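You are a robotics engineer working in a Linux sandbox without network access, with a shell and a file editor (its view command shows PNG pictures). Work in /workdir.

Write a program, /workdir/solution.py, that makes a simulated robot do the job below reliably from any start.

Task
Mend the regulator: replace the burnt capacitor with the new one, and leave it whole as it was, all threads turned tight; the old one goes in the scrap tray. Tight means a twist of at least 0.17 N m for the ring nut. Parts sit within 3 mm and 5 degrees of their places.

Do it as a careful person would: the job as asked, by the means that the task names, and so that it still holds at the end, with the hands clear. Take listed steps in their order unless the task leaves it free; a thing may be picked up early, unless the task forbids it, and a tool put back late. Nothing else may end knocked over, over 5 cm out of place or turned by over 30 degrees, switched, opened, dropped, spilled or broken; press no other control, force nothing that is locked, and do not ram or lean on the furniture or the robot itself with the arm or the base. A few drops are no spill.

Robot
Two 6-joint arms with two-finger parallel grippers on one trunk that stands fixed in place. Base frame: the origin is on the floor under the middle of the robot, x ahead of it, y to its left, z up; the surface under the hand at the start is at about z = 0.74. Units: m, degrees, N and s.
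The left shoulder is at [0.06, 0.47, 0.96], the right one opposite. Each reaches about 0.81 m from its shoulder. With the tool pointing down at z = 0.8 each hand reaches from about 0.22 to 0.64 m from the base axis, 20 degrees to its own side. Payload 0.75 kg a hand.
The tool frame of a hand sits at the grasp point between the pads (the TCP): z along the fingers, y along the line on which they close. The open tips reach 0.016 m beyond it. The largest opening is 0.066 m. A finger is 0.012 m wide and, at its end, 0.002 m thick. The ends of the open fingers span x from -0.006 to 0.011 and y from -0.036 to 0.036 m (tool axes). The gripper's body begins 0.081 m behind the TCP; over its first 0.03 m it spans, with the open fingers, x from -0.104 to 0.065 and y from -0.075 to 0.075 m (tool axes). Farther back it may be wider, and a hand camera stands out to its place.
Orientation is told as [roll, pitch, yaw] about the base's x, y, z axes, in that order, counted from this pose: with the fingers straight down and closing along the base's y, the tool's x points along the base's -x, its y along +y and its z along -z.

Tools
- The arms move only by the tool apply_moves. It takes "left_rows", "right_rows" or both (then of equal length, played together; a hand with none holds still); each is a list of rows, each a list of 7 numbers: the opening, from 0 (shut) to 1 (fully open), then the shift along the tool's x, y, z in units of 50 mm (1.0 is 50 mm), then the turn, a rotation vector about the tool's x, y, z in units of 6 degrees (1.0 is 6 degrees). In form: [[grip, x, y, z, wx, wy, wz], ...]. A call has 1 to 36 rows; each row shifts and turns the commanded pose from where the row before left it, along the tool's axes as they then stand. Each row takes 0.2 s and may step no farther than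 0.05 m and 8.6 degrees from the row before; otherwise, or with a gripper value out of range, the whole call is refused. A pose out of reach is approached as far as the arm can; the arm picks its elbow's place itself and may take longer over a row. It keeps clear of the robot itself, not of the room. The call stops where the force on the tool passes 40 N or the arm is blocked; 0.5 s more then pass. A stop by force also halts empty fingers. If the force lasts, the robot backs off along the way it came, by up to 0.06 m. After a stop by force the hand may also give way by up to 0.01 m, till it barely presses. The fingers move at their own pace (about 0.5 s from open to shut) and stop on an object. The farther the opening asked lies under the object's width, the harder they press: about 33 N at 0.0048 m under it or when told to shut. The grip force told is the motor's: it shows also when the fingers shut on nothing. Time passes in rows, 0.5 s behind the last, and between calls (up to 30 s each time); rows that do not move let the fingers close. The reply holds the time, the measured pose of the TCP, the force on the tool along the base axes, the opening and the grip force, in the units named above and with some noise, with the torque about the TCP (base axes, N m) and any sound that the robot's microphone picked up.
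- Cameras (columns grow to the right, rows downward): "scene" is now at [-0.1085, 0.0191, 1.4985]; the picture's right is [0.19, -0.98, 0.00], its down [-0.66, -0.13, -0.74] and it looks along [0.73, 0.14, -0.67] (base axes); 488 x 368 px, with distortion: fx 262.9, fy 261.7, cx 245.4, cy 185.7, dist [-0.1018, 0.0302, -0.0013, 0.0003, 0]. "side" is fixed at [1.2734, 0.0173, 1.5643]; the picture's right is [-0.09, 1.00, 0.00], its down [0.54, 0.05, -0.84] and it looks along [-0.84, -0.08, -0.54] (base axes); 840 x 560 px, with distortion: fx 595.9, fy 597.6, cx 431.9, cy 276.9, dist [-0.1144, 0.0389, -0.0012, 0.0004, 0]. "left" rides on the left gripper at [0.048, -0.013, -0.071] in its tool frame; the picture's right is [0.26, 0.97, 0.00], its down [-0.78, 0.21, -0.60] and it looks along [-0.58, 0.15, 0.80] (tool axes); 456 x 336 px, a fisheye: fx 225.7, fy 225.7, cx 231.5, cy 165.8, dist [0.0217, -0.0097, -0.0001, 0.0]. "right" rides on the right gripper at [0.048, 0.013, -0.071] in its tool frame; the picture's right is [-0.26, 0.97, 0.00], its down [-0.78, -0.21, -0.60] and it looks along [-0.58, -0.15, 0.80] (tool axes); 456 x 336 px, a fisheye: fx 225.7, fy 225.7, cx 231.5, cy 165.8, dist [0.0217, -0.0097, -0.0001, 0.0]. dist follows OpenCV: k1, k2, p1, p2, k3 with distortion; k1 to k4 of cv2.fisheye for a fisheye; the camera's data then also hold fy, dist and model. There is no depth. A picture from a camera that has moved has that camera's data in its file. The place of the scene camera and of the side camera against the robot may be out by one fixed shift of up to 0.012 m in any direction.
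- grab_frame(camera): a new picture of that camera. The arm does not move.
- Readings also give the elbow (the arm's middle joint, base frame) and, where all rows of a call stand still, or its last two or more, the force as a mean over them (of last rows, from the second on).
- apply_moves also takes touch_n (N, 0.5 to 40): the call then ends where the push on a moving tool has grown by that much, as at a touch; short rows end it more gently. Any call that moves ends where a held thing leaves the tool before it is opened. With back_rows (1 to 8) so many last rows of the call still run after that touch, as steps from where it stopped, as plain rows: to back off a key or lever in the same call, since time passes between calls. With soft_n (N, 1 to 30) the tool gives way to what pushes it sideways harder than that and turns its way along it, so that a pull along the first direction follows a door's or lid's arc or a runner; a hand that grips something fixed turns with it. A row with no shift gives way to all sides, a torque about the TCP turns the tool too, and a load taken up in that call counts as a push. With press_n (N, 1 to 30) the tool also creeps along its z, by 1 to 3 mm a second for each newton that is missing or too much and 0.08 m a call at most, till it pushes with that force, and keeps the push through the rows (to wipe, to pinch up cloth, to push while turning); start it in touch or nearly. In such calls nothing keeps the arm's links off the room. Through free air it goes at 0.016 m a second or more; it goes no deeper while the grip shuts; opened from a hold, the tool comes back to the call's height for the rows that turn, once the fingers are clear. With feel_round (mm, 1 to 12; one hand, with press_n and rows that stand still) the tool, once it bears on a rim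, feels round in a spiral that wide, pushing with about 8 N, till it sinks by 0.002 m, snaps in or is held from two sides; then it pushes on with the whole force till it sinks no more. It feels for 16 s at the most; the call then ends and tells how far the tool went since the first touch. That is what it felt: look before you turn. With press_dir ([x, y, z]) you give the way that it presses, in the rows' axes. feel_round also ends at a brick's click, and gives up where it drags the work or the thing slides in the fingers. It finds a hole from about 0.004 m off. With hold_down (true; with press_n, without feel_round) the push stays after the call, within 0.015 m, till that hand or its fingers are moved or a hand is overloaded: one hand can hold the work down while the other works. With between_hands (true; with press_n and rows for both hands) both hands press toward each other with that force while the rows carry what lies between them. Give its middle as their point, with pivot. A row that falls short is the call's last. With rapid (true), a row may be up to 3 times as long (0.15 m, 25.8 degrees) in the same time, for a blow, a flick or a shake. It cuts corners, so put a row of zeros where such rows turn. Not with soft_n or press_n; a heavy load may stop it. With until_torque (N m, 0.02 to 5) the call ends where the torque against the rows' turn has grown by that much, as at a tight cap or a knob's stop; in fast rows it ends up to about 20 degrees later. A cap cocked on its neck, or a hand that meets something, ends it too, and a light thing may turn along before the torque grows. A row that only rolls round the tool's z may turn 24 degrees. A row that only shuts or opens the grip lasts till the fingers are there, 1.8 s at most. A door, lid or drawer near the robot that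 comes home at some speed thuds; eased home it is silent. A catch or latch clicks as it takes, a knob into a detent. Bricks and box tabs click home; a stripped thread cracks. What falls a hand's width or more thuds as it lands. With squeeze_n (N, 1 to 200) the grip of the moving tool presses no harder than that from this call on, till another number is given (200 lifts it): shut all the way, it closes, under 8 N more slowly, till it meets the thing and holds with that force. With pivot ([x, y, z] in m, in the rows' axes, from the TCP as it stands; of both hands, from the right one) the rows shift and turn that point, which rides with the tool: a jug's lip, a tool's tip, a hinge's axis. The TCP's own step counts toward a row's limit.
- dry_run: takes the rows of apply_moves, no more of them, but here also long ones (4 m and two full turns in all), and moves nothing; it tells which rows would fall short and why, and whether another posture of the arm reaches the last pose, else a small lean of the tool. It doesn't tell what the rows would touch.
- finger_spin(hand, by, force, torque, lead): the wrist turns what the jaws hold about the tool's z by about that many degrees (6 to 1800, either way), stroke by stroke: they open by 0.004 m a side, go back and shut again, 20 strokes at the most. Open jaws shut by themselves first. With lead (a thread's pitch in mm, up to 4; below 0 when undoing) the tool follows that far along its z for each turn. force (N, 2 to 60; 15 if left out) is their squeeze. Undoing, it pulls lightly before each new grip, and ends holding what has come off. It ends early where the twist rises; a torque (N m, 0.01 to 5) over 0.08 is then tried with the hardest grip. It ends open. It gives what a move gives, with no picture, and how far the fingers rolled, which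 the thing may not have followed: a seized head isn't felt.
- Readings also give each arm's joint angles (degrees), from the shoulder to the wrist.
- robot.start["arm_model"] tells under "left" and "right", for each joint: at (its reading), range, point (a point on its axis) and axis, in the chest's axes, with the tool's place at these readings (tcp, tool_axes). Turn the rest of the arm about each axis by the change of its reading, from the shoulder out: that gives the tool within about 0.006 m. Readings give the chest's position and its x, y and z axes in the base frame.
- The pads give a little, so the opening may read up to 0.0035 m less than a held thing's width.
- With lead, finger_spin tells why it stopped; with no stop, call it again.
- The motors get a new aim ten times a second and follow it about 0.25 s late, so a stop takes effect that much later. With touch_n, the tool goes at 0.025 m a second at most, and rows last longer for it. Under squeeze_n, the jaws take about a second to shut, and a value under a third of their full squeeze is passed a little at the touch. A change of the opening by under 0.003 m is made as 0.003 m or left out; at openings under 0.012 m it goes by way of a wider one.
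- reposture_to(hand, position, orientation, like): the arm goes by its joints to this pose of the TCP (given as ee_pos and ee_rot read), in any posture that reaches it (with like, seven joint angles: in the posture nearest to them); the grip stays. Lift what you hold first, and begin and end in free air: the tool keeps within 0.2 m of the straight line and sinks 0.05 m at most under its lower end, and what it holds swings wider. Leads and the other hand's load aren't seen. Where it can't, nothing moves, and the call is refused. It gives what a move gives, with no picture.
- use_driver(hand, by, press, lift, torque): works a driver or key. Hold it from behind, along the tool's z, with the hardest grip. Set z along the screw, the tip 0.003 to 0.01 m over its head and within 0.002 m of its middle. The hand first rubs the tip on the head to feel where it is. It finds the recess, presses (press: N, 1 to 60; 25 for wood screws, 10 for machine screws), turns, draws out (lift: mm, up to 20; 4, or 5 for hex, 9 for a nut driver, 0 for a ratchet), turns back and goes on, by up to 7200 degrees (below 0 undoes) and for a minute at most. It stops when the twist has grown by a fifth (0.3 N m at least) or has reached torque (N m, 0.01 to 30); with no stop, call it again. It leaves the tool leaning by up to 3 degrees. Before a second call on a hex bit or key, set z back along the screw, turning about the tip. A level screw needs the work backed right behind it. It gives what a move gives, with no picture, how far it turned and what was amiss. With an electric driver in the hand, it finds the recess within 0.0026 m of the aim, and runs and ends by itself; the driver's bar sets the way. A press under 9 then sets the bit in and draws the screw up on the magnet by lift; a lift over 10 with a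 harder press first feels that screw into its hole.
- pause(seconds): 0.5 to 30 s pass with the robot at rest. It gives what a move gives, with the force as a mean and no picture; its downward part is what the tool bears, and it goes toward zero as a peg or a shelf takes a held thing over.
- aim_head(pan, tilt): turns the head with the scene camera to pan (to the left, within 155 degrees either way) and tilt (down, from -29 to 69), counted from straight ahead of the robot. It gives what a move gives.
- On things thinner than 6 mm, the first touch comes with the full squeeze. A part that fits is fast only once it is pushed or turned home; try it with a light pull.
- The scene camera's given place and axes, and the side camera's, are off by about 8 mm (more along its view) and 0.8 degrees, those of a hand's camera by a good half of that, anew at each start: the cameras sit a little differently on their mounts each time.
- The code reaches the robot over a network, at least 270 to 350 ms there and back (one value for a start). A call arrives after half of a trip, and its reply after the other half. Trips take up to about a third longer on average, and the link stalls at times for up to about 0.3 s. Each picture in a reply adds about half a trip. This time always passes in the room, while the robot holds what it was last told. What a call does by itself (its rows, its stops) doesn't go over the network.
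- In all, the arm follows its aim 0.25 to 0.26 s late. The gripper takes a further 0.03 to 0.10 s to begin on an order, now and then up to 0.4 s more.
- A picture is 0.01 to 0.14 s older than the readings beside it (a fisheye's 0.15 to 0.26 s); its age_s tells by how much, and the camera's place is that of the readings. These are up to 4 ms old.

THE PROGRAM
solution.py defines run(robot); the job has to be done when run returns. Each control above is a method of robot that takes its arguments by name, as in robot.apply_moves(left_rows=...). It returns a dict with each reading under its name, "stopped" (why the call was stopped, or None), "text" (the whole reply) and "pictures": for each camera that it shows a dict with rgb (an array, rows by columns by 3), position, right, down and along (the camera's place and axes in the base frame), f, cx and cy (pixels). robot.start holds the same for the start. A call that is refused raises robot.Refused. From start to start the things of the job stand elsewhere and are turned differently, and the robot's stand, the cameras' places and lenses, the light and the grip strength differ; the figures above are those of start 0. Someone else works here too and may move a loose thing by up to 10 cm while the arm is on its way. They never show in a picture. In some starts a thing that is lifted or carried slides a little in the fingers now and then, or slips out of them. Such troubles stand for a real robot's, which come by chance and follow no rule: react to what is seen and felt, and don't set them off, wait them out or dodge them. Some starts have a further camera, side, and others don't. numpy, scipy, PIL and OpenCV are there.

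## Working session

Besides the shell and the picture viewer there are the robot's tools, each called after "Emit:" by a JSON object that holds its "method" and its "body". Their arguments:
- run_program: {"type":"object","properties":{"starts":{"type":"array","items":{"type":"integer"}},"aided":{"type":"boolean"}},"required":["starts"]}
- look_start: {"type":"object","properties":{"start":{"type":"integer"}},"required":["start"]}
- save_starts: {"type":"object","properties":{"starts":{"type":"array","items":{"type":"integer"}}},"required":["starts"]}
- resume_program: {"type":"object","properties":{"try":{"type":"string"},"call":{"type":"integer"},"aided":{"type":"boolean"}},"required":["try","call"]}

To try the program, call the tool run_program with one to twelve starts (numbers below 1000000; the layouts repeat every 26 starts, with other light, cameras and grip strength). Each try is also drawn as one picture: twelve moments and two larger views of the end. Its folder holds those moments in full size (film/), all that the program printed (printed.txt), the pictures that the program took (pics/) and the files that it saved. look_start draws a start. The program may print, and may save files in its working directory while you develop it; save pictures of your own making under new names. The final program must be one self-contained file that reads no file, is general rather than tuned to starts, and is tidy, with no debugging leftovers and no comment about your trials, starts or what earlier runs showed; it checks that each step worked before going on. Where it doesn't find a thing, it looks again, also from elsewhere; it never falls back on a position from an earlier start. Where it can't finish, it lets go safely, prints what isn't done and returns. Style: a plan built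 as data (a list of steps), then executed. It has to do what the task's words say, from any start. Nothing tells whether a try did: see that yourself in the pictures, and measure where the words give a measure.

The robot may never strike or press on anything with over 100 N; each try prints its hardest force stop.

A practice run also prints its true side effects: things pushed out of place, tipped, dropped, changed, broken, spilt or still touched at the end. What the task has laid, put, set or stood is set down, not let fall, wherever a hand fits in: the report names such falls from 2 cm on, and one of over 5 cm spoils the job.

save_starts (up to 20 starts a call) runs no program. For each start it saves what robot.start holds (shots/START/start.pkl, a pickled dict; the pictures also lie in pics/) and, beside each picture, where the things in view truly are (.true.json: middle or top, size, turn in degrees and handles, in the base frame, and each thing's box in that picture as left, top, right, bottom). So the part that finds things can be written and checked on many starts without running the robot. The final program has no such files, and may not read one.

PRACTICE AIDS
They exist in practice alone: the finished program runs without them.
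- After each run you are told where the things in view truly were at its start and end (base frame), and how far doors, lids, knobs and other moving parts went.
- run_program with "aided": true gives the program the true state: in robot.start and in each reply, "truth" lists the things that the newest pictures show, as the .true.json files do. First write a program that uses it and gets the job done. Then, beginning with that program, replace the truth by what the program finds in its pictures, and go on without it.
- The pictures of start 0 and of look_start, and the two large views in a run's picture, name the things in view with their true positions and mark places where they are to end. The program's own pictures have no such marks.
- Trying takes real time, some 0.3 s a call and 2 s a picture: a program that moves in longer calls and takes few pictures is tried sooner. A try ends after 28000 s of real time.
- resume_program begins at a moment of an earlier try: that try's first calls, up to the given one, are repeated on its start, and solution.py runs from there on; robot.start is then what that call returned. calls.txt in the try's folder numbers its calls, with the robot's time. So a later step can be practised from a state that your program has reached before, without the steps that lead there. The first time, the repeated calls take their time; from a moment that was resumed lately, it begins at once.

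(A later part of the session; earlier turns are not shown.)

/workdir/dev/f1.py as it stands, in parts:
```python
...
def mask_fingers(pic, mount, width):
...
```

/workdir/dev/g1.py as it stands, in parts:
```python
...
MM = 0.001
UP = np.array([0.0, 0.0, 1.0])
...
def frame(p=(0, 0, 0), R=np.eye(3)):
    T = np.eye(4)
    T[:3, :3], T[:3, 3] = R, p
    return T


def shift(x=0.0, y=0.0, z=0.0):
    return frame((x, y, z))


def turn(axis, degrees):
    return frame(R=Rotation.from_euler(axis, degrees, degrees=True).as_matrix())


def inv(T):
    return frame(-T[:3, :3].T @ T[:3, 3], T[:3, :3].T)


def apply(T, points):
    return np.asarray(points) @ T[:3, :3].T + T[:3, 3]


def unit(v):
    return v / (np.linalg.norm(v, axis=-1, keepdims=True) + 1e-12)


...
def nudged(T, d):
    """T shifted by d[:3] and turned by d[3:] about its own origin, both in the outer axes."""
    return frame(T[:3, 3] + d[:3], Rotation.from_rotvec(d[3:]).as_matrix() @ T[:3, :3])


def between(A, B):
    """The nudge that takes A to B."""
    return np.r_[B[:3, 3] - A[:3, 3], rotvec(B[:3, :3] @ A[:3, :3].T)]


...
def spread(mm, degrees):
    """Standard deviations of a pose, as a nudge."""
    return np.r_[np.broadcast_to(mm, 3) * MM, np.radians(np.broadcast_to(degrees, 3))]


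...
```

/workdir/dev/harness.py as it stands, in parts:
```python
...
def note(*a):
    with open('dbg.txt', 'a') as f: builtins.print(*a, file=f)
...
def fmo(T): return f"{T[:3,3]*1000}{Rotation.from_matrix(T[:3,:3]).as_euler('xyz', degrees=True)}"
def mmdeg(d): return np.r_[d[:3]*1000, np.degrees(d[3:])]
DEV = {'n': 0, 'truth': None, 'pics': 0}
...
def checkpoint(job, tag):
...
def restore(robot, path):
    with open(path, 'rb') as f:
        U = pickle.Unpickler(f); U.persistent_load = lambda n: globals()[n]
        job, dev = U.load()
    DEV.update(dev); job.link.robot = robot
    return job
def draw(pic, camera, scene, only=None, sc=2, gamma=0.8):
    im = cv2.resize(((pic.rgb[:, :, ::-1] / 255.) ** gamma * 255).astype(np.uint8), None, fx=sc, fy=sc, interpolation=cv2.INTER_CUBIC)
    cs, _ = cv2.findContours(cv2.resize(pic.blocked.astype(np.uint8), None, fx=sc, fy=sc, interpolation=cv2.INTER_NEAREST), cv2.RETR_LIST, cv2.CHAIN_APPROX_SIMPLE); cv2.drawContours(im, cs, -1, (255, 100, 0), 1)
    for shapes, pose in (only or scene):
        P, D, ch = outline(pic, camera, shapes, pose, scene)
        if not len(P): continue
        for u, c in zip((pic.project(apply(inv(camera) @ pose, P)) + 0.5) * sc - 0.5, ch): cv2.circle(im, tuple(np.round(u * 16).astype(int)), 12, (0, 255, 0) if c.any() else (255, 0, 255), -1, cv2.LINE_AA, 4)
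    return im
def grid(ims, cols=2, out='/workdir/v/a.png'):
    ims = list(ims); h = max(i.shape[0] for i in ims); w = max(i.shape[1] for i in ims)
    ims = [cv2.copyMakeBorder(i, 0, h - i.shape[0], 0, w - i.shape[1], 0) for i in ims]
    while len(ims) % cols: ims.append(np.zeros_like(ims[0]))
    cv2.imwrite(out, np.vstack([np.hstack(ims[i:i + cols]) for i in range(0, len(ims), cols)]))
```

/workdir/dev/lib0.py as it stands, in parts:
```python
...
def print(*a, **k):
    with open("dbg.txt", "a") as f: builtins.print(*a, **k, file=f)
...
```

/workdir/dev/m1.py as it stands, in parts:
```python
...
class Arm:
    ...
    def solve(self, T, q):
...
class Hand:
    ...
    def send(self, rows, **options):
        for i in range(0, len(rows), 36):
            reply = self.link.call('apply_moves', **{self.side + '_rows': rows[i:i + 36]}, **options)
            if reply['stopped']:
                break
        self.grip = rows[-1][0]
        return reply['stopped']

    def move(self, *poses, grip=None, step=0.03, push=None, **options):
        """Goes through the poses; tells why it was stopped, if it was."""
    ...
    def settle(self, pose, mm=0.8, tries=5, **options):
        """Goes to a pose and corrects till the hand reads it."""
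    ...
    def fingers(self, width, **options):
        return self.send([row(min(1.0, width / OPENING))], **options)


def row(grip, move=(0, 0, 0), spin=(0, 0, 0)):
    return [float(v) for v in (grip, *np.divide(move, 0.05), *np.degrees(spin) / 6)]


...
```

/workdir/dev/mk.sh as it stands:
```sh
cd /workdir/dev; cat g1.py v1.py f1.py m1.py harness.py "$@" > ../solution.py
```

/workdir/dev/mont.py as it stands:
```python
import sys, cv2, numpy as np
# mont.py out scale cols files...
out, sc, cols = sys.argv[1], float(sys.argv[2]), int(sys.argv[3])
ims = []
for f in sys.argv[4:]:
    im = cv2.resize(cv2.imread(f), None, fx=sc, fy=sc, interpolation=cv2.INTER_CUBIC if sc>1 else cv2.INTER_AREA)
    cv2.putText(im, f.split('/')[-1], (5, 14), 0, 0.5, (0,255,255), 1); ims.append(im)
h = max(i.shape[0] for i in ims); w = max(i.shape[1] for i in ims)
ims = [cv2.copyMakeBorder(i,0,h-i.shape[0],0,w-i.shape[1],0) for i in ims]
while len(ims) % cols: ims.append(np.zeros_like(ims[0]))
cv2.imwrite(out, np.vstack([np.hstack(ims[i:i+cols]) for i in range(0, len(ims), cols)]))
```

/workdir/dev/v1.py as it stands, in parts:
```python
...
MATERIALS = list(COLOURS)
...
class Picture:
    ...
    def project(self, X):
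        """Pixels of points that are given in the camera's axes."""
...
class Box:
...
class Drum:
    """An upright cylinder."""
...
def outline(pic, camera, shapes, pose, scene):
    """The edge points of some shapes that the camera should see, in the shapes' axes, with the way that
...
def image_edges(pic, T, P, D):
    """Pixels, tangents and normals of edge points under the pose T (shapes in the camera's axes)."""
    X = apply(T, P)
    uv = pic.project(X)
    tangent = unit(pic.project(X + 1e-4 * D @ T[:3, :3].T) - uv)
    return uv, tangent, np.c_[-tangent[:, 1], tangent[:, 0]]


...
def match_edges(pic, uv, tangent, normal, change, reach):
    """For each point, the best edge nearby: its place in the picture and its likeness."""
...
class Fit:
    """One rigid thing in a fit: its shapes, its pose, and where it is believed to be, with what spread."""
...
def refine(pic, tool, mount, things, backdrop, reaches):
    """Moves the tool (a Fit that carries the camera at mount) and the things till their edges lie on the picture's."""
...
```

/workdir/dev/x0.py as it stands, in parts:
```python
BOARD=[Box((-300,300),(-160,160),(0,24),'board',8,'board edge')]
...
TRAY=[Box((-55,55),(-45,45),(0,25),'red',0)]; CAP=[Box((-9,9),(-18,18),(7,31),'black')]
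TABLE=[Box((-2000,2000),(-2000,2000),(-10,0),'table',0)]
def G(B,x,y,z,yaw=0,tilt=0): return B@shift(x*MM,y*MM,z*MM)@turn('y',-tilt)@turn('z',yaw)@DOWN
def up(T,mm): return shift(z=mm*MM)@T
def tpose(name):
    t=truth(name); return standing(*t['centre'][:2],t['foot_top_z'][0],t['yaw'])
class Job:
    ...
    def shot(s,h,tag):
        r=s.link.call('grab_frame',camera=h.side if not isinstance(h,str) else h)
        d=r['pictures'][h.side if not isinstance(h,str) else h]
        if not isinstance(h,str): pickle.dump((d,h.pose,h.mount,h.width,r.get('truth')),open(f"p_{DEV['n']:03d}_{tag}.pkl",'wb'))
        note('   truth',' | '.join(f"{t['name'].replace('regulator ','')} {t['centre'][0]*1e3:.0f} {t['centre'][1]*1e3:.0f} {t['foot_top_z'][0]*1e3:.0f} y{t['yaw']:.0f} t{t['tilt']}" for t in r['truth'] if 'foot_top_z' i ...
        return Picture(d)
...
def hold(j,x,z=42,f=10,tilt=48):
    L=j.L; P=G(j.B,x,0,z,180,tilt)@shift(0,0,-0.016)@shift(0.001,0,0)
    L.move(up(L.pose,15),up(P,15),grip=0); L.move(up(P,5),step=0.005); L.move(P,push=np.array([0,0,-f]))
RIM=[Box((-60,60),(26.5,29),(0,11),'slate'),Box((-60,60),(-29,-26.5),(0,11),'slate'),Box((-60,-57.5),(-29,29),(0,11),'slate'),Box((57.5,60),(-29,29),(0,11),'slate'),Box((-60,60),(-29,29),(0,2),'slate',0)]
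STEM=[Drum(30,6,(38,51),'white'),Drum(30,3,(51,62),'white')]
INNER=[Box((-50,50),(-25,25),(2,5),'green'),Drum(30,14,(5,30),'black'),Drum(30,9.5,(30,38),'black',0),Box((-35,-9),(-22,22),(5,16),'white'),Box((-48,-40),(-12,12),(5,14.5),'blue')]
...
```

```bash
cd /workdir/runs/015_start0; sed 's/new capacitor 427 75 766 y-90 t0 |//; s/speed knob[^|]*|//; s/ring nut[^|]*|//; s/cover[^|]*|//' dbg.txt | grep -v grab_f | cut -c1-170 | head -52; grep look dbg.txt | tail -7;  python3 ../../dev/mont.py ../../v/a.png 1.0 3 $(ls pics/*t.png | tail -15 | sed -n '1p;3,5p;7,10p;14p')
```

```text
#195 apply_ t=326.8 L6 [318.8  34.7 830.2][-0.6 48.  89.8] F[-4.   5.   4.3] T[ 22 -16   6] w65.8 g0   
   truth     burnt capacitor 321 0 746 y-90 t0 | base 321 -22 740 y-90 t0
   look left true-read [-1.7  1.5 -2.6  1.3 -1.1  0.4] scores [7. 5.] tool in B [-55.4  -1.6  89.4][   0.1   49.2 -178.7]
#197 apply_ t=329.0 L4 [321.4  31.5 800.6][ 0.4 47.9 89.9] F[-7.   5.9  5.1] T[ 30 -26  12] w65.8 g0   
   truth     burnt capacitor 321 0 746 y-90 t0 | base 321 -22 740 y-90 t0
   look left true-read [-2.   1.5 -2.9  1.3 -0.9  0.2] scores [7. 4.] tool in B [-53.5   0.2  60.3][   0.7   47.9 -179.9]
#199 apply_ t=331.6 L6 [321.4  33.9 782.8][-0.3 48.2 89.8] F[ 1.2 -0.7  3.7] T[-21  14 -19] w0.0 g22   
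#200 apply_ t=333.7 L6 [320.1  35.1 771.5][ 0.3 48.2 90.4] F[-5.6  4.9  6.4] T[ 31 -16   9] w0.0 g22   
#201 apply_ t=336.7 L11 [320.8  34.2 765.5][ 0.3 48.4 90.4] F[ 0.9 -1.3 19.2] T[ 10 -16  10] w0.0 g23   
   truth     burnt capacitor 321 0 746 y-90 t0 | base 321 -22 740 y-90 t0
#203 apply_ t=340.6 R13 [322.  -17.1 834.4][ -0.3  34.1 -90.2] F[-5.7 -6.8  4.1] T[-15  17  21] w66.0 g0   
   truth     burnt capacitor 321 0 746 y-90 t0 | base 321 -22 740 y-90 t0
   look right true-read [ 0.3 -1.   0.3 -0.5  3.  -2. ] scores [6. 4.] tool in B [-3.7  2.2 95.6][-0.3 33.8 -0.9]
#205 apply_ t=342.8 R4 [321.9  -2.4 811.3][  0.1  34.9 -90. ] F[-5.4 -7.6  5.1] T[-13  19  26] w66.0 g0   
#206 apply_ t=344.4 R4 [321.9  -2.2 811.1][  0.3  35.  -89.9] F[3.9 3.8 1.1] T[-10  21  28] w66.0 g0   
#207 apply_ t=346.1 R4 [320.3  -4.2 809.3][ -0.1  35.3 -90. ] F[ 3.6  5.4 -4.2] T[  6 -11 -17] w66.0 g0   
   truth     burnt capacitor 321 0 746 y-90 t0 | base 321 -22 740 y-90 t0
   look right true-read [ 0.7 -1.3  0.7  0.   3.5 -1.8] scores [8. 4.] tool in B [-16.6   0.1  69.3][-0.6 35.7 -0.3]
#209 apply_ t=348.9 R7 [318.5 -14.9 772.1][ -0.4  34.8 -90.1] F[0.8 1.7 4.3] T[-7 21 28] w49.9 g0   
#210 apply_ t=350.5 R4 [321.3 -11.9 773.6][ -0.2  34.8 -90.2] F[-5.9 -7.3  3.6] T[  9 -21 -24] w49.9 g0   
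#211 apply_ t=352.1 R4 [320.4 -12.  773.4][ -0.2  35.  -89.9] F[ 6.5  7.6 -5.1] T[-4 19 27] w49.9 g0   
#212 apply_ t=353.7 R4 [320.9 -12.8 775.1][ -0.1  34.6 -90. ] F[ 5.2  5.8 -7.6] T[-5 19 24] w49.9 g0   
#213 apply_ t=355.9 R1 [321.3 -12.9 776.2][ -0.1  34.7 -90.3] F[ 2.6  3.8 -2.9] T[  4  -3 -14] w34.7 g33   
   truth     burnt capacitor 321 0 746 y-90 t0 | base 321 -22 740 y-90 t0
== checkpoint 214 capgrip
#215 apply_ t=358.3 R6 [320.9 -13.6 776.4][ -0.1  34.5 -90.4] F[  5.1   8.8 -11.4] T[ -7 -29 -27] w34.7 g33   
#216 apply_ t=360.3 R6 [327.2  -7.7 792.8][  1.3  36.4 -89.3] F[ 0.6  1.6 -6.4] T[ -5 -11   6] w34.7 g34   ['heard: pop']
   truth     burnt capacitor 327 7 763 y-89 t2 | base 322 -21 740 y-89 t0
#218 apply_ t=363.0 R7 [320.6 -11.3 826.4][  0.3  35.  -90.1] F[ 6.   8.8 -8.2] T[ 16 -17 -22] w34.7 g33   
   truth     burnt capacitor 320 3 796 y-90 t1 | base 322 -21 740 y-89 t0
   truth     burnt capacitor 320 3 796 y-90 t1 | base 322 -21 740 y-89 t0
== checkpoint 220 capoff
#221 apply_ t=367.0 R11 [436.9 -34.6 800.1][ -1.1  34.  -90.8] F[0.1 1.3 4.2] T[-12  18  26] w34.7 g32   
#222 apply_ t=368.8 R5 [441.8 -31.2 798.1][ -0.1  34.8 -90.2] F[-8.8 -6.7  5.4] T[-7 -4 11] w34.7 g33   
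#223 apply_ t=370.0 R1 [441.9 -31.  796.3][ -0.1  34.8 -90.2] F[-9.4 -7.6  4.6] T[10  6 -8] w45.8 g0   
#224 apply_ t=372.0 R6 [443.7 -32.5 870.4][  0.4  35.  -89.9] F[ 3.   2.8 -7.6] T[ 11 -14 -17] w45.8 g0   
   truth     burnt capacitor 441 -28 768 y89 t90 | base 322 -21 740 y-89 t0 | leaflet 797 215 740 y-90 t0
#226 apply_ t=374.9 L8 [321.2  79.4 869.2][-1.3 47.1 88.7] F[ 7.5 -7.7 -6.7] T[  8 -19  28] w65.8 g0   
== checkpoint 226 scrapped
#227 apply_ t=377.4 R8 [318.8 -12.2 833.6][ -0.   34.8 -90.2] F[ 8.5 10.1 -4.9] T[-13  19  22] w65.8 g0   
   truth     burnt capacitor 441 -28 768 y89 t90 | base 308 -17 740 y-85 t0
   look right true-read [ 0.7 -1.5 -0.5 -0.   3.2 -1.8] scores [7. 4.] tool in B [-4.4 11.1 92.9][ 0.3 35.  -5. ]
#229 apply_ t=379.8 R5 [311.    1.2 791.1][  0.2  35.3 -85.5] F[-5.1 -7.6  4.3] T[-2 -9  4] w65.8 g0   
   truth    burnt capacitor 441 -28 768 y89 t90 | base 308 -17 740 y-85 t0
   look right true-read [ 0.2 -0.8  0.2 -0.2  3.  -1.5] scores [6. 5.] tool in B [-17.9   4.   51.2][ 0.4 35.  -0.1]
#231 apply_ t=383.2 R10 [306.3   4.2 809.3][  0.5  -0.1 -84.7] F[ -6.5 -14.2   0.6] T[34 -7 -7] w65.8 g0   
   truth     burnt capacitor 441 -28 768 y89 t90 | base 308 -17 740 y-85 t0
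   look right true-read [ 3.  -4.4  0.6 -1.3  1.3 -2.8] scores [7. 4.] tool in B [-23.8  -1.   69.5][-0.2  0.4  0.9]
#233 apply_ t=388.6 R20 [305.3  -0.7 814.4][-0.8  0.7  4.8] F[ 8.9 17.9 -5.1] T[-31   4   4] w65.8 g0   
   truth     burnt capacitor 441 -28 768 y89 t90 | base 308 -17 740 y-85 t0
   look right true-read [ 2.6 -3.7  0.6 -1.4  0.7 -2.8] scores [5. 5.] tool in B [-17.2  -1.5  74.2][-0.9  0.1 89.8]
#235 apply_ t=394.0 R20 [ 318.5 -136.5  881.5][  0.2   0.2 -84.4] F[ 7.8  9.9 -2.5] T[-20  28  -1] w65.8 g0   
   look right true-read [ 0.7 -1.5 -0.5 -0.   3.2 -1.8] scores [7. 4.] tool in B [-4.4 11.1 92.9][ 0.3 35.  -5. ]
   look right true-read [ 0.2 -0.8  0.2 -0.2  3.  -1.5] scores [6. 5.] tool in B [-17.9   4.   51.2][ 0.4 35.  -0.1]
   look right true-read [ 3.  -4.4  0.6 -1.3  1.3 -2.8] scores [7. 4.] tool in B [-23.8  -1.   69.5][-0.2  0.4  0.9]
   look right true-read [ 2.6 -3.7  0.6 -1.4  0.7 -2.8] scores [5. 5.] tool in B [-17.2  -1.5  74.2][-0.9  0.1 89.8]
   look left true-read [-2.1 -3.6  2.3 -1.  -2.1 -0.1] scores [5. 6.] tool in B [-25.4  -3.3  69.8][ -1.1  29.9 179.2]
   look left true-read [-1.9 -3.3  1.9 -0.8 -2.2  0. ] scores [7. 5.] tool in B [-20.4  -2.1  43.4][   0.6   29.6 -179.5]
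   look left true-read [-4.4 -6.4  0.6 -1.7 -1.2 -1. ] scores [7. 6.] tool in B [-23.6   3.2  61. ][  -0.2    0.3 -180. ]
```

View /workdir/v/a.png

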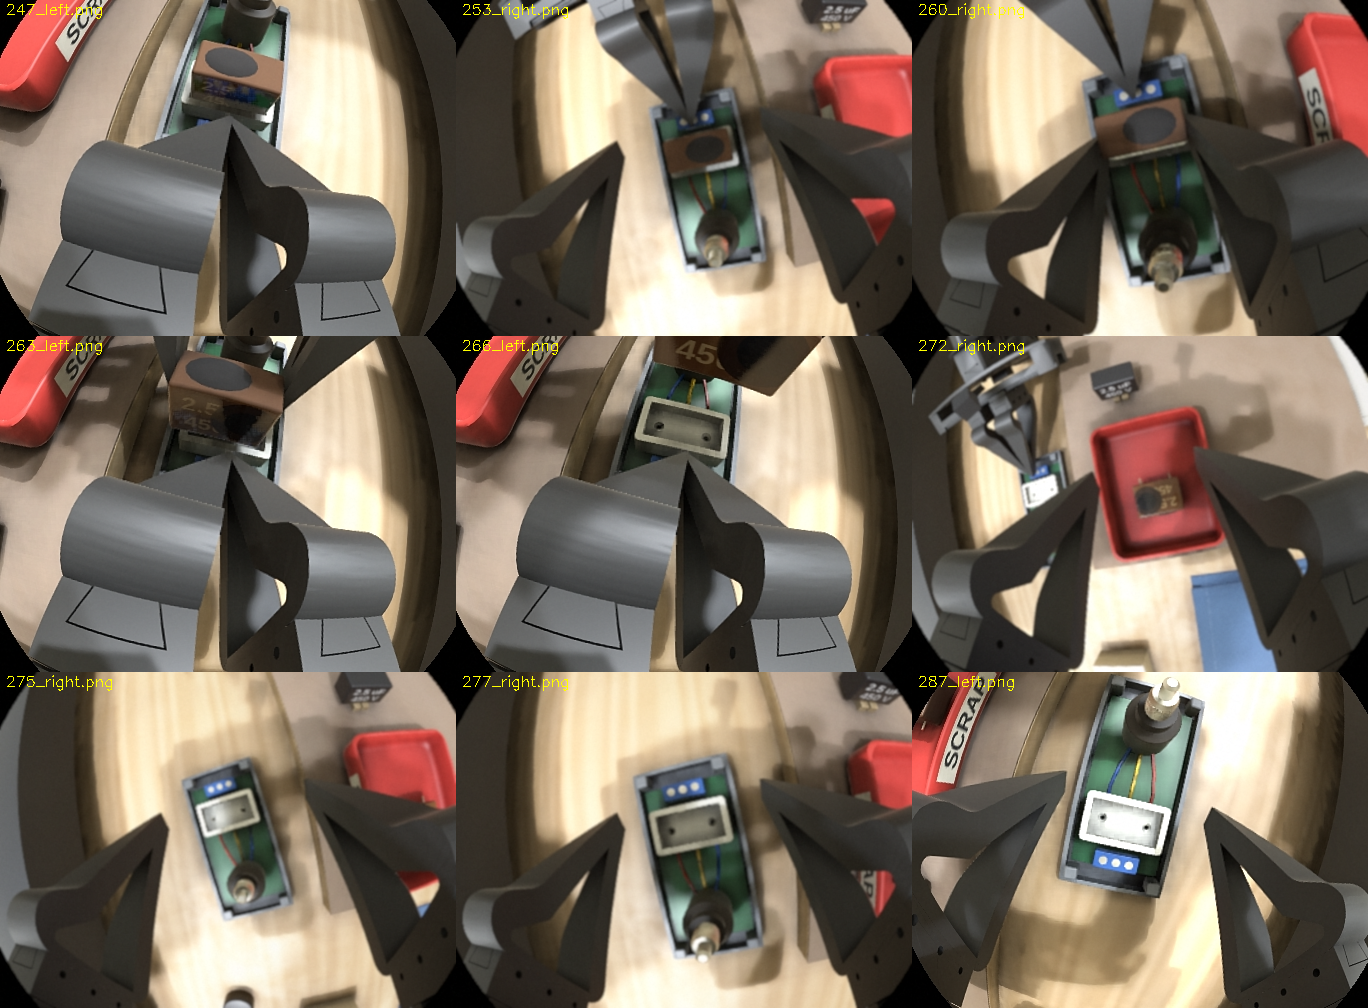

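```bash
cd /workdir/dev; cat > bundle.py <<'E'
def bundle(views, shapes, free, iters=6, reaches=(4,3,3,2,2,2)):
    """views: (pic, camera in the thing's axes); free: list of (shape index, attr, index, prior mm)"""
    cams=[c for _,c in views]; n=len(free)
    def get(k):
        i,a,j=free[k][:3]; v=getattr(shapes[i],a); return v if j is None else v[j]
    start=np.array([get(k) for k in range(n)])
    for reach in reaches:
        A=np.diag(np.r_[[(f[3]*MM)**-2 for f in free],np.tile(spread(10,4)**-2,len(views))]); b=np.zeros(len(A)); b[:n]=np.diag(A)[:n]*(start-np.array([get(k) for k in range(n)])); sc={}
        for v,(pic,_) in enumerate(views):
            cam=cams[v]
            for i,s in enumerate(shapes):
                P,D,ch=outline(pic,cam,[s],np.eye(4),[(shapes,np.eye(4))]+BACK)
                if not len(P): continue
                uv,t,nr=image_edges(pic,inv(cam),P,D); tg,like=match_edges(pic,uv,t,nr,ch,reach); miss=((tg-uv)*nr).sum(1)
                g=np.stack([((pic.project(apply(inv(cam),P+1e-5*e))-uv)*nr).sum(1)/1e-5 for e in np.eye(3)],1)
                J=np.zeros((len(P),len(A))); J[:,n+6*v:n+6*v+6]=-np.c_[g,np.cross(P-cam[:3,3],g)]
                for k,(ii,a,j,_) in enumerate(free):
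                    if ii!=i: continue
                    if a in('lo','hi'): J[:,k]=g[:,j]*(abs(P[:,j]-get(k))<1e-7)
                    elif a=='z': J[:,k]=g[:,2]*(abs(P[:,2]-get(k))<1e-7)
                    else: J[:,k]=(g[:,:2]*unit(P[:,:2]-s.centre)).sum(1)
                w=like**2/(1+(miss/(0.3*reach))**2)
                A+=J.T@(J*w[:,None]); b+=J.T@(w*miss); sc.setdefault(i,[]).extend(like*np.exp(-0.5*(miss/.9)**2)/np.where(ch.any(1),1,.5))
        C=np.linalg.inv(A); d=C@b
        for k,(i,a,j,_) in enumerate(free):
            if j is None: setattr(shapes[i],a,get(k)+d[k])
            else: getattr(shapes[i],a)[j]+=d[k]
        for i,s in enumerate(shapes):
            if isinstance(s,Box) and len(s.points):
                t=Box(*(np.c_[s.lo,s.hi]/MM),'white'); s.points,s.along=t.points,t.along
        cams=[nudged(c,d[n+6*v:n+6*v+6]) for v,c in enumerate(cams)]
    for i,s in enumerate(shapes):
        print(i,MATERIALS[s.materials[2]],(np.c_[s.lo,s.hi]/MM).ravel() if isinstance(s,Box) else (round(s.radius/MM,1),s.z/MM),'score %.2f n %d'%(np.mean(sc.get(i,[0])),len(sc.get(i,[]))))
    return cams
def loadview(f,name):
    d,pose,mount,w,tr=pickle.load(open(f,'rb')); pic=Picture(d); mask_fingers(pic,mount,w); DEV['truth']=tr
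    return pic,inv(tpose(name))@pose@mount
def allbox(i,s=2): return [(i,a,j,s) for a in('lo','hi') for j in range(3)]
def alldrum(i,s=2): return [(i,'radius',None,s),(i,'z',0,s),(i,'z',1,s)]
BACK=[([Box((-2000,2000),(-2000,2000),(-10,0),'table',0)],np.eye(4))]
E
cat > t13.py <<'E'
for f in ('g1','v1','f1','m1','harness','x0','bundle'): exec(open(f+'.py').read())
import glob
views=[loadview(f,'regulator base') for f in sorted(glob.glob('../runs/015_start0/p_*_empty.pkl'))]
S=RIM+STEM+INNER[:3]+[INNER[4],Box((-35,-32),(-22,22),(5,16),'white'),Box((-12,-9),(-22,22),(5,16),'white'),Box((-35,-9),(19,22),(5,16),'white'),Box((-35,-9),(-22,-19),(5,16),'white'),Box((-35,-9),(-22,22),(5,8),'white',0)]
free=[(0,'lo',1,2),(1,'hi',1,2),(2,'hi',0,2),(3,'lo',0,2)]+[(i,'hi',2,2) for i in range(4)]+alldrum(5)+alldrum(6)[:2]+allbox(7)+alldrum(8)+allbox(10)+allbox(11)+allbox(12)+allbox(13)+allbox(14)
cams=bundle(views,S,free)
ims=[]
for (pic,_),c in list(zip(views,cams))[3:]:
    im=draw(pic,c,[(S,np.eye(4))]+BACK,sc=3); u=pic.project(apply(inv(c),[0,0,.01]))*3
    ims.append(cv2.warpAffine(im,np.array([[1,0,340-u[0]],[0,1,340-u[1]]]),(680,680)))
grid(ims)
E
python3 t13.py
```

```text
0 slate [-60.   60.   25.9  29.    0.   10.5] score 0.69 n 526
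1 slate [-60.   60.  -29.  -26.1   0.   10.9] score 0.71 n 607
2 slate [-60.  -57.4 -29.   29.    0.    9.8] score 0.59 n 268
3 slate [ 57.3  60.  -29.   29.    0.   10.3] score 0.52 n 175
4 slate [-60.  60. -29.  29.   0.   2.] score 0.00 n 0
5 white (np.float64(6.3), array([39.9, 49.9])) score 0.46 n 210
6 white (np.float64(2.7), array([51.9, 62. ])) score 0.40 n 125
7 green [-48.7  48.7 -25.   24.8   2.    4.9] score 0.40 n 509
8 black (np.float64(13.0), array([ 4.2, 29.5])) score 0.45 n 429
9 black (9.5, array([30., 38.])) score 0.00 n 0
10 blue [-47.9 -38.4 -12.1  12.1   6.   13.6] score 0.57 n 239
11 white [-35.2 -31.2 -21.5  22.    5.   14.7] score 0.55 n 206
12 white [-12.6  -8.9 -22.3  21.6   7.8  15.9] score 0.61 n 290
13 white [-34.8  -9.2  17.9  21.8   5.   16.1] score 0.71 n 114
14 white [-34.7  -9.1 -22.1 -18.1   5.5  16.8] score 0.81 n 130
15 white [-35.  -9. -22.  22.   5.   8.] score 0.00 n 0
```

View /workdir/v/a.png

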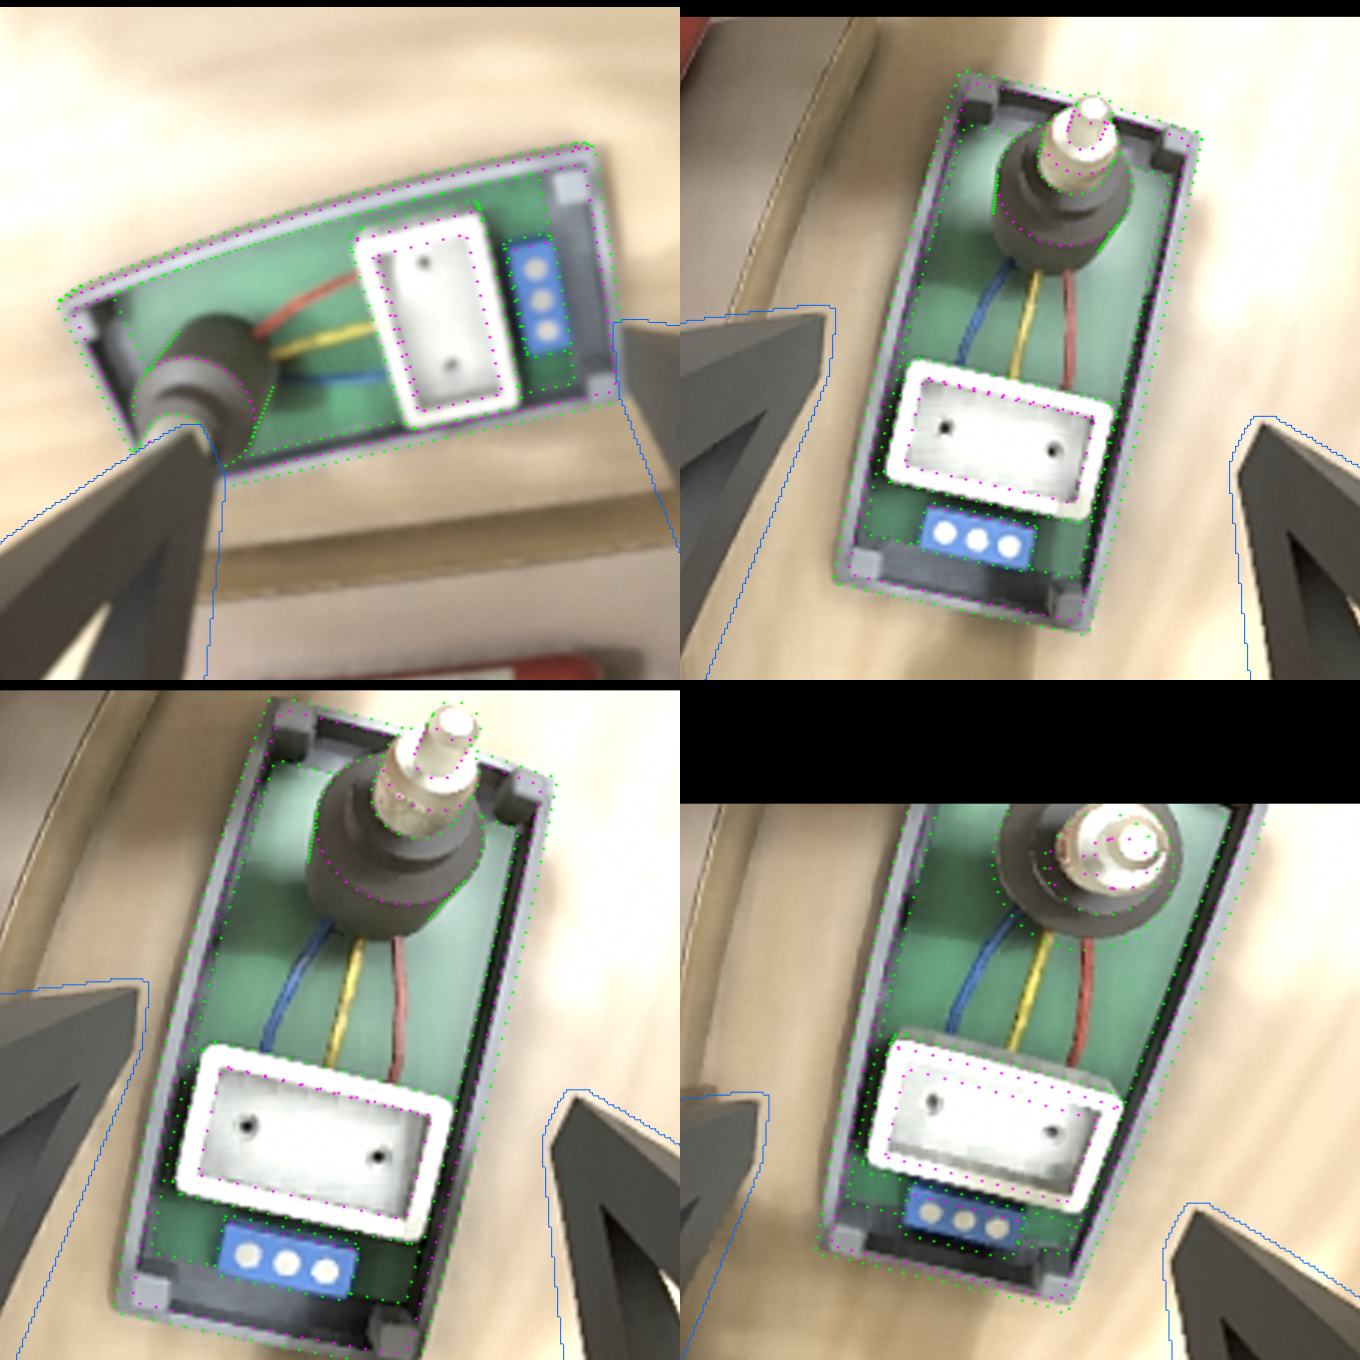

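```bash
cd /workdir/dev; cat >> x0.py <<'E'
RIM=[Box((-60,60),(26.1,29),(0,11),'slate'),Box((-60,60),(-29,-26.1),(0,11),'slate'),Box((-60,-57.3),(-29,29),(0,11),'slate'),Box((57.3,60),(-29,29),(0,11),'slate'),Box((-60,60),(-29,29),(0,2),'slate',0)]
STEM=[Drum(30,6.2,(38,51),'white'),Drum(30,2.9,(51,62),'white')]
INNER=[Box((-49,49),(-25,25),(2,5),'green'),Drum(30,13,(5,29.5),'black'),Drum(30,9.5,(29,38),'black',0),Box((-34.9,-9.1),(-21.9,21.9),(5,16),'white',2),Box((-47.7,-38.5),(-12,12),(5,14),'blue',2)]
CAP=[Box((-9,9),(-18,18),(6,31),'black',1.5)]
def look2(s,h,tag='look'):
    pic=s.shot(h,tag); mask_fingers(pic,h.mount,h.width); s.B=tpose('regulator base')
    bd=[(TRAY,s.tray),(TABLE,shift(z=.74))]
    if s.grasp is not None:
        c=Fit(CAP,h.pose@s.grasp,spread(2,2)); refine(pic,Fit(None,h.pose,spread(.001,.001)),h.mount,[c],[(s.reg,s.B)]+bd,(6,4,3,2,2)); s.grasp=inv(h.pose)@c.pose; bd.append((CAP,c.pose))
        note('   held',fmo(s.grasp),round(c.score,2),c.count,mmdeg(c.error))
    tool=Fit(None,h.pose,spread(3,1.2)); z=spread(.01,.01)
    th=[Fit(BOARD,s.board,z),Fit(s.reg,s.B,spread((2,2,.1),(.1,.1,2)))]
    if s.grasp is None: th.append(Fit(CAP,s.cap,spread((3,3,.1),(.1,.1,3))))
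    refine(pic,tool,h.mount,th,bd,(10,6,4,3,2,2)); h.offset=h.arm.solve(tool.pose,h.q+h.offset)-h.q; s.B=th[1].pose
    if s.grasp is None: s.cap=th[2].pose
    else: bd[-1]=(CAP,h.pose@s.grasp)
    note('   look',h.side,'true-read',mmdeg(between(h.read,h.pose)),'scores',np.round([t.score*10 for t in th]),fmo(s.cap) if s.grasp is None else 'cap in B '+fmo(inv(s.B)@h.pose@s.grasp))
    cv2.imwrite(f"l_{DEV['n']:03d}_{tag}.png",draw(pic,h.pose@h.mount,[(t.shapes,t.pose) for t in th]+bd))
E
cat > x1.py <<'E'
def run(robot):
    j=restore(robot,'/workdir/runs/015_start0/ck_226_scrapped.pkl'); L,R=j.L,j.R
    j.reg=RIM+STEM+INNER; j.grasp=None; L.move(G(j.B,-200,-30,200,180,30))
    gr=G(np.eye(4),0,0,19,0,-35)@shift(-0.004,0,-0.015)
    R.move(up(j.cap@gr,70),grip=1); look2(j,R); R.settle(up(j.cap@gr,30),1.5); look2(j,R)
    R.settle(j.cap@gr,1.2,step=0.01,grip=50/66); R.fingers(0); j.grasp=inv(R.pose)@j.cap
    R.move(up(R.pose,12),step=0.004); R.move(up(R.pose,50)); look2(j,R)
    seat=lambda x=0,y=0,z=0: j.B@shift((-22+x)*MM,y*MM,(6+z)*MM)@inv(j.grasp)
    R.move(seat(z=90),seat(z=35)); look2(j,R); R.settle(seat(z=15),1.2); look2(j,R); checkpoint(j,'hover')
    for x,y in ((3,0),(0,3),(-1.5,0),(0,-1.5),(0,0)):
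        note('== offset',x,y)
        R.settle(seat(x,y,7),0.8); note('   at',fmo(inv(j.B)@R.pose@j.grasp))
        R.move(seat(x,y,2),step=0.002,push=np.array([0,0,-2.])); note('   at',fmo(inv(j.B)@R.pose@j.grasp)); look2(j,R)
        if (x,y)==(0,0): break
        R.move(up(R.pose,15),step=0.004); look2(j,R)
    for f in (5,10,15,20):
        R.move(up(R.pose,-1),push=np.array([0,0,-f])); note('   at',fmo(inv(j.B)@R.pose@j.grasp))
    look2(j,R)
E
sh mk.sh x0.py x1.py
```

```text
(no output)
```

Emit:
{"method": "resume_program", "body": {"try": "015_start0", "call": 226, "aided": true}}

```text
start 0: the program ran to its end; ended at 477 s after 63 calls; force stops 0; side effects: regulator base was pushed out of place; regulator base is still touched; new capacitor is still touched; picture: runs/016_start0/film.png
truly, at the start (base frame, m): regulator cover middle [0.442, 0.215, 0.79], turned -90.0 degrees; new capacitor middle [0.427, 0.075, 0.781], turned -90.0 degrees; ring nut middle [0.442, 0.185, 0.81], turned -90.0 degrees; speed knob middle [0.442, 0.185, 0.825], turned -90.0 degrees; scrap tray top [0.442, -0.02, 0.768], turned -90.0 degrees; scrap tray middle [0.442, -0.02, 0.776], turned -90.0 degrees; regulator base middle [0.442, 0.215, 0.795], turned -90.0 degrees; brown job board middle [0.527, 0.215, 0.755], turned -90.0 degrees
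truly, at the end (base frame, m): regulator cover middle [0.362, -0.258, 0.755], turned -90.0 degrees; new capacitor middle [0.304, 0.003, 0.766], turned -88.0 degrees; ring nut middle [0.277, -0.225, 0.744], turned -103.0 degrees; speed knob middle [0.277, -0.174, 0.748], turned -91.0 degrees; burnt capacitor middle [0.441, -0.028, 0.777], turned -85.0 degrees; scrap tray top [0.442, -0.02, 0.768], turned -90.0 degrees; regulator base middle [0.306, -0.018, 0.771], turned -87.0 degrees; scrap tray middle [0.442, -0.02, 0.776], turned -90.0 degrees; brown job board middle [0.527, 0.215, 0.755], turned -90.0 degrees
```

```bash
cd /workdir/runs/016_start0; sed 's/speed knob[^|]*|//; s/ring nut[^|]*|//; s/cover[^|]*|//; s/burnt[^|]*|//; s/| leaflet.*//' dbg.txt | grep -E -v "grab_f|g3[0-9] *$|g0 *$" | cut -c1-170 ;  python3 ../../dev/mont.py ../../v/a.png 0.75 2 $(ls l_*.png | sed -n '2,3p;5,6p')
```

```text
   truth  new capacitor 427 75 766 y-90 t0 |    base 308 -17 740 y-85 t0 
   look right true-read [ 2.1 -3.7  4.  -0.1  2.5 -1.9] scores [4. 4. 6.] [428.3  75.2 766. ][ -0.    0.  -90.8]
   truth  new capacitor 427 75 766 y-90 t0 |    base 308 -17 740 y-85 t0 
   look right true-read [ 2.3 -2.8  5.2 -0.   2.  -2. ] scores [5. 4. 6.] [428.4  75.9 766. ][ -0.   -0.  -90.1]
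   truth  new capacitor 427 76 826 y-90 t1 |    base 308 -17 740 y-85 t0 
   held [-4.8 -0.6 28.3][ 180.    34.7 -179.8] 0.78 52 [0.8 0.9 0.8 1.7 1.7 0.6]
   look right true-read [ 1.9 -3.3  5.4 -0.1  2.1 -1.9] scores [4. 3.] cap in B [-81.8 127.5  88.7][-0.4  0.1 -5.3]
   truth  new capacitor 302 0 775 y-85 t1 |    base 308 -17 740 y-85 t0
   held [-4.7 -0.8 28.3][-179.8   34.7 -179.7] 0.66 51 [0.8 0.9 1.  1.7 1.8 0.7]
   look right true-read [ 0.4 -0.4  0.4 -0.3  3.  -1.6] scores [6. 5.] cap in B [-18.1  -5.8  31.6][-0.9 -0.9  0.2]
   truth  new capacitor 308 4 765 y-85 t1 |    base 308 -17 740 y-85 t0
   held [-4.1 -0.4 27.4][-179.6   34.5 -179.5] 0.51 51 [0.8 1.  1.1 1.7 1.8 0.8]
   look right true-read [ 0.  -0.1  0.4 -0.2  3.1 -1.6] scores [6. 6.] cap in B [-21.6   1.5  21.8][ 0.5  0.3 -0.1]
== checkpoint 245 hover
== offset 3 0
   at [-18.4   0.4  13. ][ 0.1  0.3 -0.3]
   at [-18.8   1.5   8.3][ 0.2 -0.1  0.1]
   truth  new capacitor 309 1 751 y-85 t0 |    base 308 -17 740 y-85 t0
   held [-5.  -1.  28.7][-179.8   34.9  179.9] 0.52 51 [0.9 0.9 1.1 1.7 1.8 0.8]
   look right true-read [-0.2 -0.3  0.8  0.5  2.7 -1.2] scores [7. 5.] cap in B [-18.5   1.    7.3][0.9 0.1 0.3]
   truth  new capacitor 309 1 769 y-85 t0 |    base 308 -17 740 y-85 t0
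   held [-4.8 -0.8 28.5][180.   35.  179.7] 0.66 51 [0.8 1.  1.  1.7 1.8 0.7]
   look right true-read [-0.2 -0.6  0.3 -0.2  3.  -1.7] scores [6. 5.] cap in B [-18.7   1.3  24.8][ 0.4 -0.5  0.8]
== offset 0 3
   at [-21.4   3.3  13.3][-0.2  0.  -0.2]
   at [-22.    3.6   7.1][ 0.3  0.2 -0. ]
   truth  new capacitor 311 4 751 y-86 t1 |    base 308 -17 740 y-85 t0
   held [-3.7 -1.5 27.3][-179.8   34.8  179.5] 0.62 50 [0.8 1.  1.2 1.7 1.8 0.8]
   look right true-read [-0.2 -0.2  1.   0.1  2.7 -1.5] scores [7. 5.] cap in B [-21.8   3.3   9.1][1.1 0.5 0. ]
   truth  new capacitor 312 5 771 y-86 t1 |    base 308 -17 740 y-85 t0
   held [-4.1 -0.3 27.5][179.9  34.7 179.5] 0.51 51 [0.8 1.  1.2 1.7 1.8 0.8]
   look right true-read [ 0.2 -0.7  0.4 -0.3  2.9 -1.7] scores [6. 6.] cap in B [-22.3   5.7  28.1][ 0.7  0.5 -0.1]
== offset -1.5 0
   at [-23.6  -1.9  12.2][-0.2 -0.2  0. ]
   at [-23.6  -0.3   7.2][-0.  -0.1 -0.1]
   truth  new capacitor 306 6 750 y-86 t1 |    base 308 -16 740 y-86 t0
   held [-3.6  0.  26.8][179.7  34.7 179.1] 0.66 51 [0.8 0.9 0.9 1.7 1.7 0.8]
   look right true-read [-0.1 -0.7  0.9  0.3  3.  -1.4] scores [7. 5.] cap in B [-22.4  -0.4   8.5][-0.1  0.4  0.4]
   truth  new capacitor 306 5 766 y-86 t1 |    base 308 -17 740 y-86 t0
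   held [-3.8  0.1 26.5][-180.    34.5  179.8] 0.56 51 [0.8 0.9 1.  1.7 1.8 0.7]
   look right true-read [ 0.3 -1.1  0.5 -0.2  3.1 -1.6] scores [6. 6.] cap in B [-21.5  -0.6  24.2][-0.4  0.2  0.4]
== offset 0 -1.5
   at [-21.2  -0.3  12.9][ 0.3  0.1 -0. ]
   at [-22.9  -1.5   7.4][-0.1  0.  -0.7]
   truth  new capacitor 305 5 751 y-87 t1 |    base 307 -17 740 y-87 t0
   held [-2.5  0.1 24.8][-179.9   34.3  179.6] 0.73 50 [0.8 0.9 0.7 1.7 1.7 0.7]
   look right true-read [-0.  -0.8  0.7  0.4  3.  -1.4] scores [8. 5.] cap in B [-22.7  -1.4   9.8][0.3 0.7 0.1]
   truth  new capacitor 303 4 765 y-86 t1 |    base 307 -18 740 y-87 t0
   held [-2.5  0.3 24.5][-179.8   34.2  179.6] 0.59 50 [0.8 0.9 0.8 1.7 1.7 0.7]
   look right true-read [ 0.3 -0.8  0.2 -0.2  3.  -1.6] scores [7. 5.] cap in B [-22.6  -1.7  23.5][ 0.2 -0.   0.6]
== offset 0 0
   at [-22.4  -0.1  13.6][-0.2  0.1 -0. ]
   at [-22.5  -0.3   9.6][-0.4  0.  -0.4]
   truth  new capacitor 305 4 751 y-87 t1 |    base 307 -17 740 y-87 t0
   held [-1.9  0.7 24.6][179.4  34.4 177. ] 0.56 51 [0.8 0.9 0.8 1.7 1.7 0.8]
   look right true-read [-0.1 -1.   0.5  0.5  2.9 -1.4] scores [7. 5.] cap in B [-21.3  -0.6  10. ][0.5 0.4 1.8]
   at [-21.4  -0.5   9.8][0.3 0.3 1.5]
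   at [-22.   -0.4   9.4][0.1 0.6 1.6]
   at [-21.6  -0.5   9.4][0.4 0.7 1.2]
   at [-20.4  -1.8   9.1][0.3 0.4 1.2]
   truth  new capacitor 304 3 750 y-88 t2 |    base 306 -18 740 y-87 t0
   held [-1.9  0.8 24.7][179.2  34.5 176.4] 0.58 51 [0.8 0.9 0.7 1.7 1.7 0.8]
   look right true-read [ 0.3 -1.1  1.   0.7  2.9 -1.2] scores [7. 5.] cap in B [-21.3  -0.6   9.5][0.5 0.4 2.2]
```

View /workdir/v/a.png

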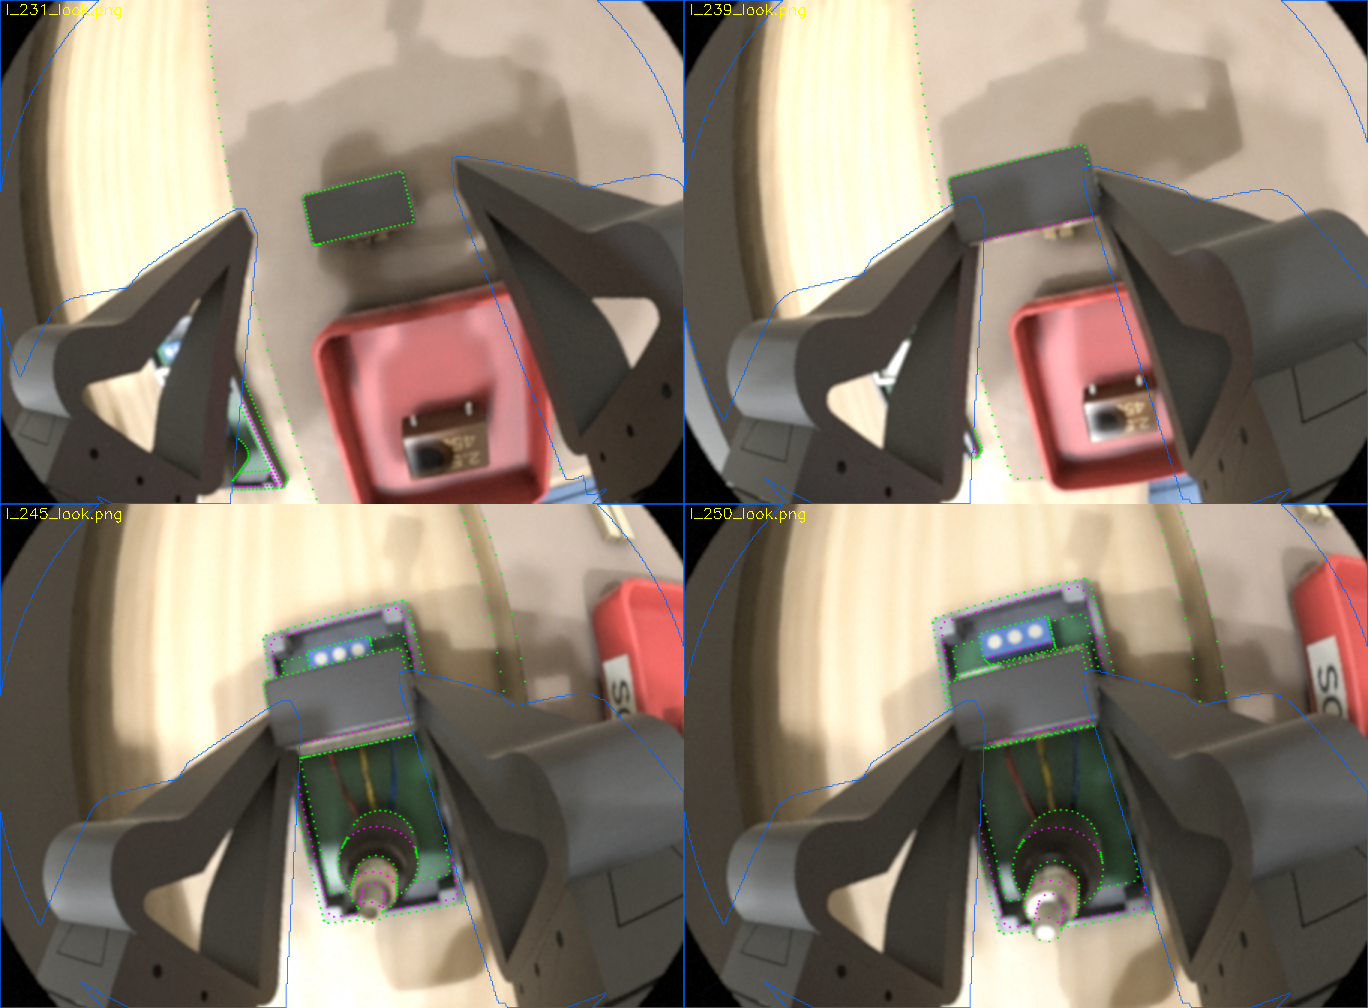

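```bash
cd /workdir/dev; cat > x1.py <<'E'
def run(robot):
    j=restore(robot,'/workdir/runs/016_start0/ck_245_hover.pkl'); L,R=j.L,j.R
    j.grasp=frame((-.0048,0,.0283),(turn('y',35)@turn('x',180)@turn('z',180))[:3,:3]); note(fmo(j.grasp))
    j.grasp=frame((-.0048,0,.0283),Rotation.from_euler('xyz',[180,35,180],degrees=True).as_matrix())
    seat=lambda x=0,y=0,z=0: j.B@shift((-22+x)*MM,y*MM,(6+z)*MM)@inv(j.grasp)
    L.move(G(j.B,-75,0,70,180,48),grip=0); g=j.grasp; j.grasp=None; j.cap=R.pose@g; look2(j,L); j.grasp=g
    hold(j,-45,14,10); j.shot(L,'hold'); checkpoint(j,'held')
    for x,y in ((2,1),(-1,-2),(0,0),(-2,2)):
        note('== offset',x,y)
        R.settle(seat(x,y,8),0.8); note('   at',fmo(inv(j.B)@R.pose@j.grasp))
        R.send([row(0)]*3,press_n=12,feel_round=4,press_dir=list(R.pose[:3,:3].T@-UP)); note('   at',fmo(inv(j.B)@R.pose@j.grasp)); j.shot(L,'in')
        R.move(up(R.pose,20),step=0.002); j.shot(L,'out'); look2(j,R); j.grasp=g
E
sh mk.sh x0.py x1.py
```

```text
(no output)
```

Emit:
{"method": "resume_program", "body": {"try": "016_start0", "call": 245, "aided": true}}

```text
start 0: the program ran to its end; ended at 524 s after 43 calls; force stops 0; side effects: regulator base was pushed out of place; regulator base is still touched; new capacitor is still touched; picture: runs/017_start0/film.png
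truly, at the start (base frame, m): regulator cover middle [0.442, 0.215, 0.79], turned -90.0 degrees; new capacitor middle [0.427, 0.075, 0.781], turned -90.0 degrees; ring nut middle [0.442, 0.185, 0.81], turned -90.0 degrees; speed knob middle [0.442, 0.185, 0.825], turned -90.0 degrees; scrap tray top [0.442, -0.02, 0.768], turned -90.0 degrees; scrap tray middle [0.442, -0.02, 0.776], turned -90.0 degrees; regulator base middle [0.442, 0.215, 0.795], turned -90.0 degrees; brown job board middle [0.527, 0.215, 0.755], turned -90.0 degrees
truly, at the end (base frame, m): regulator cover middle [0.362, -0.258, 0.755], turned -90.0 degrees; new capacitor middle [0.314, 0.011, 0.79], turned -82.0 degrees; ring nut middle [0.277, -0.225, 0.744], turned -103.0 degrees; speed knob middle [0.277, -0.174, 0.748], turned -91.0 degrees; burnt capacitor middle [0.441, -0.028, 0.777], turned -85.0 degrees; scrap tray top [0.442, -0.02, 0.768], turned -90.0 degrees; regulator base middle [0.315, -0.011, 0.771], turned -82.0 degrees; scrap tray middle [0.442, -0.02, 0.776], turned -90.0 degrees; brown job board middle [0.527, 0.215, 0.755], turned -90.0 degrees
```

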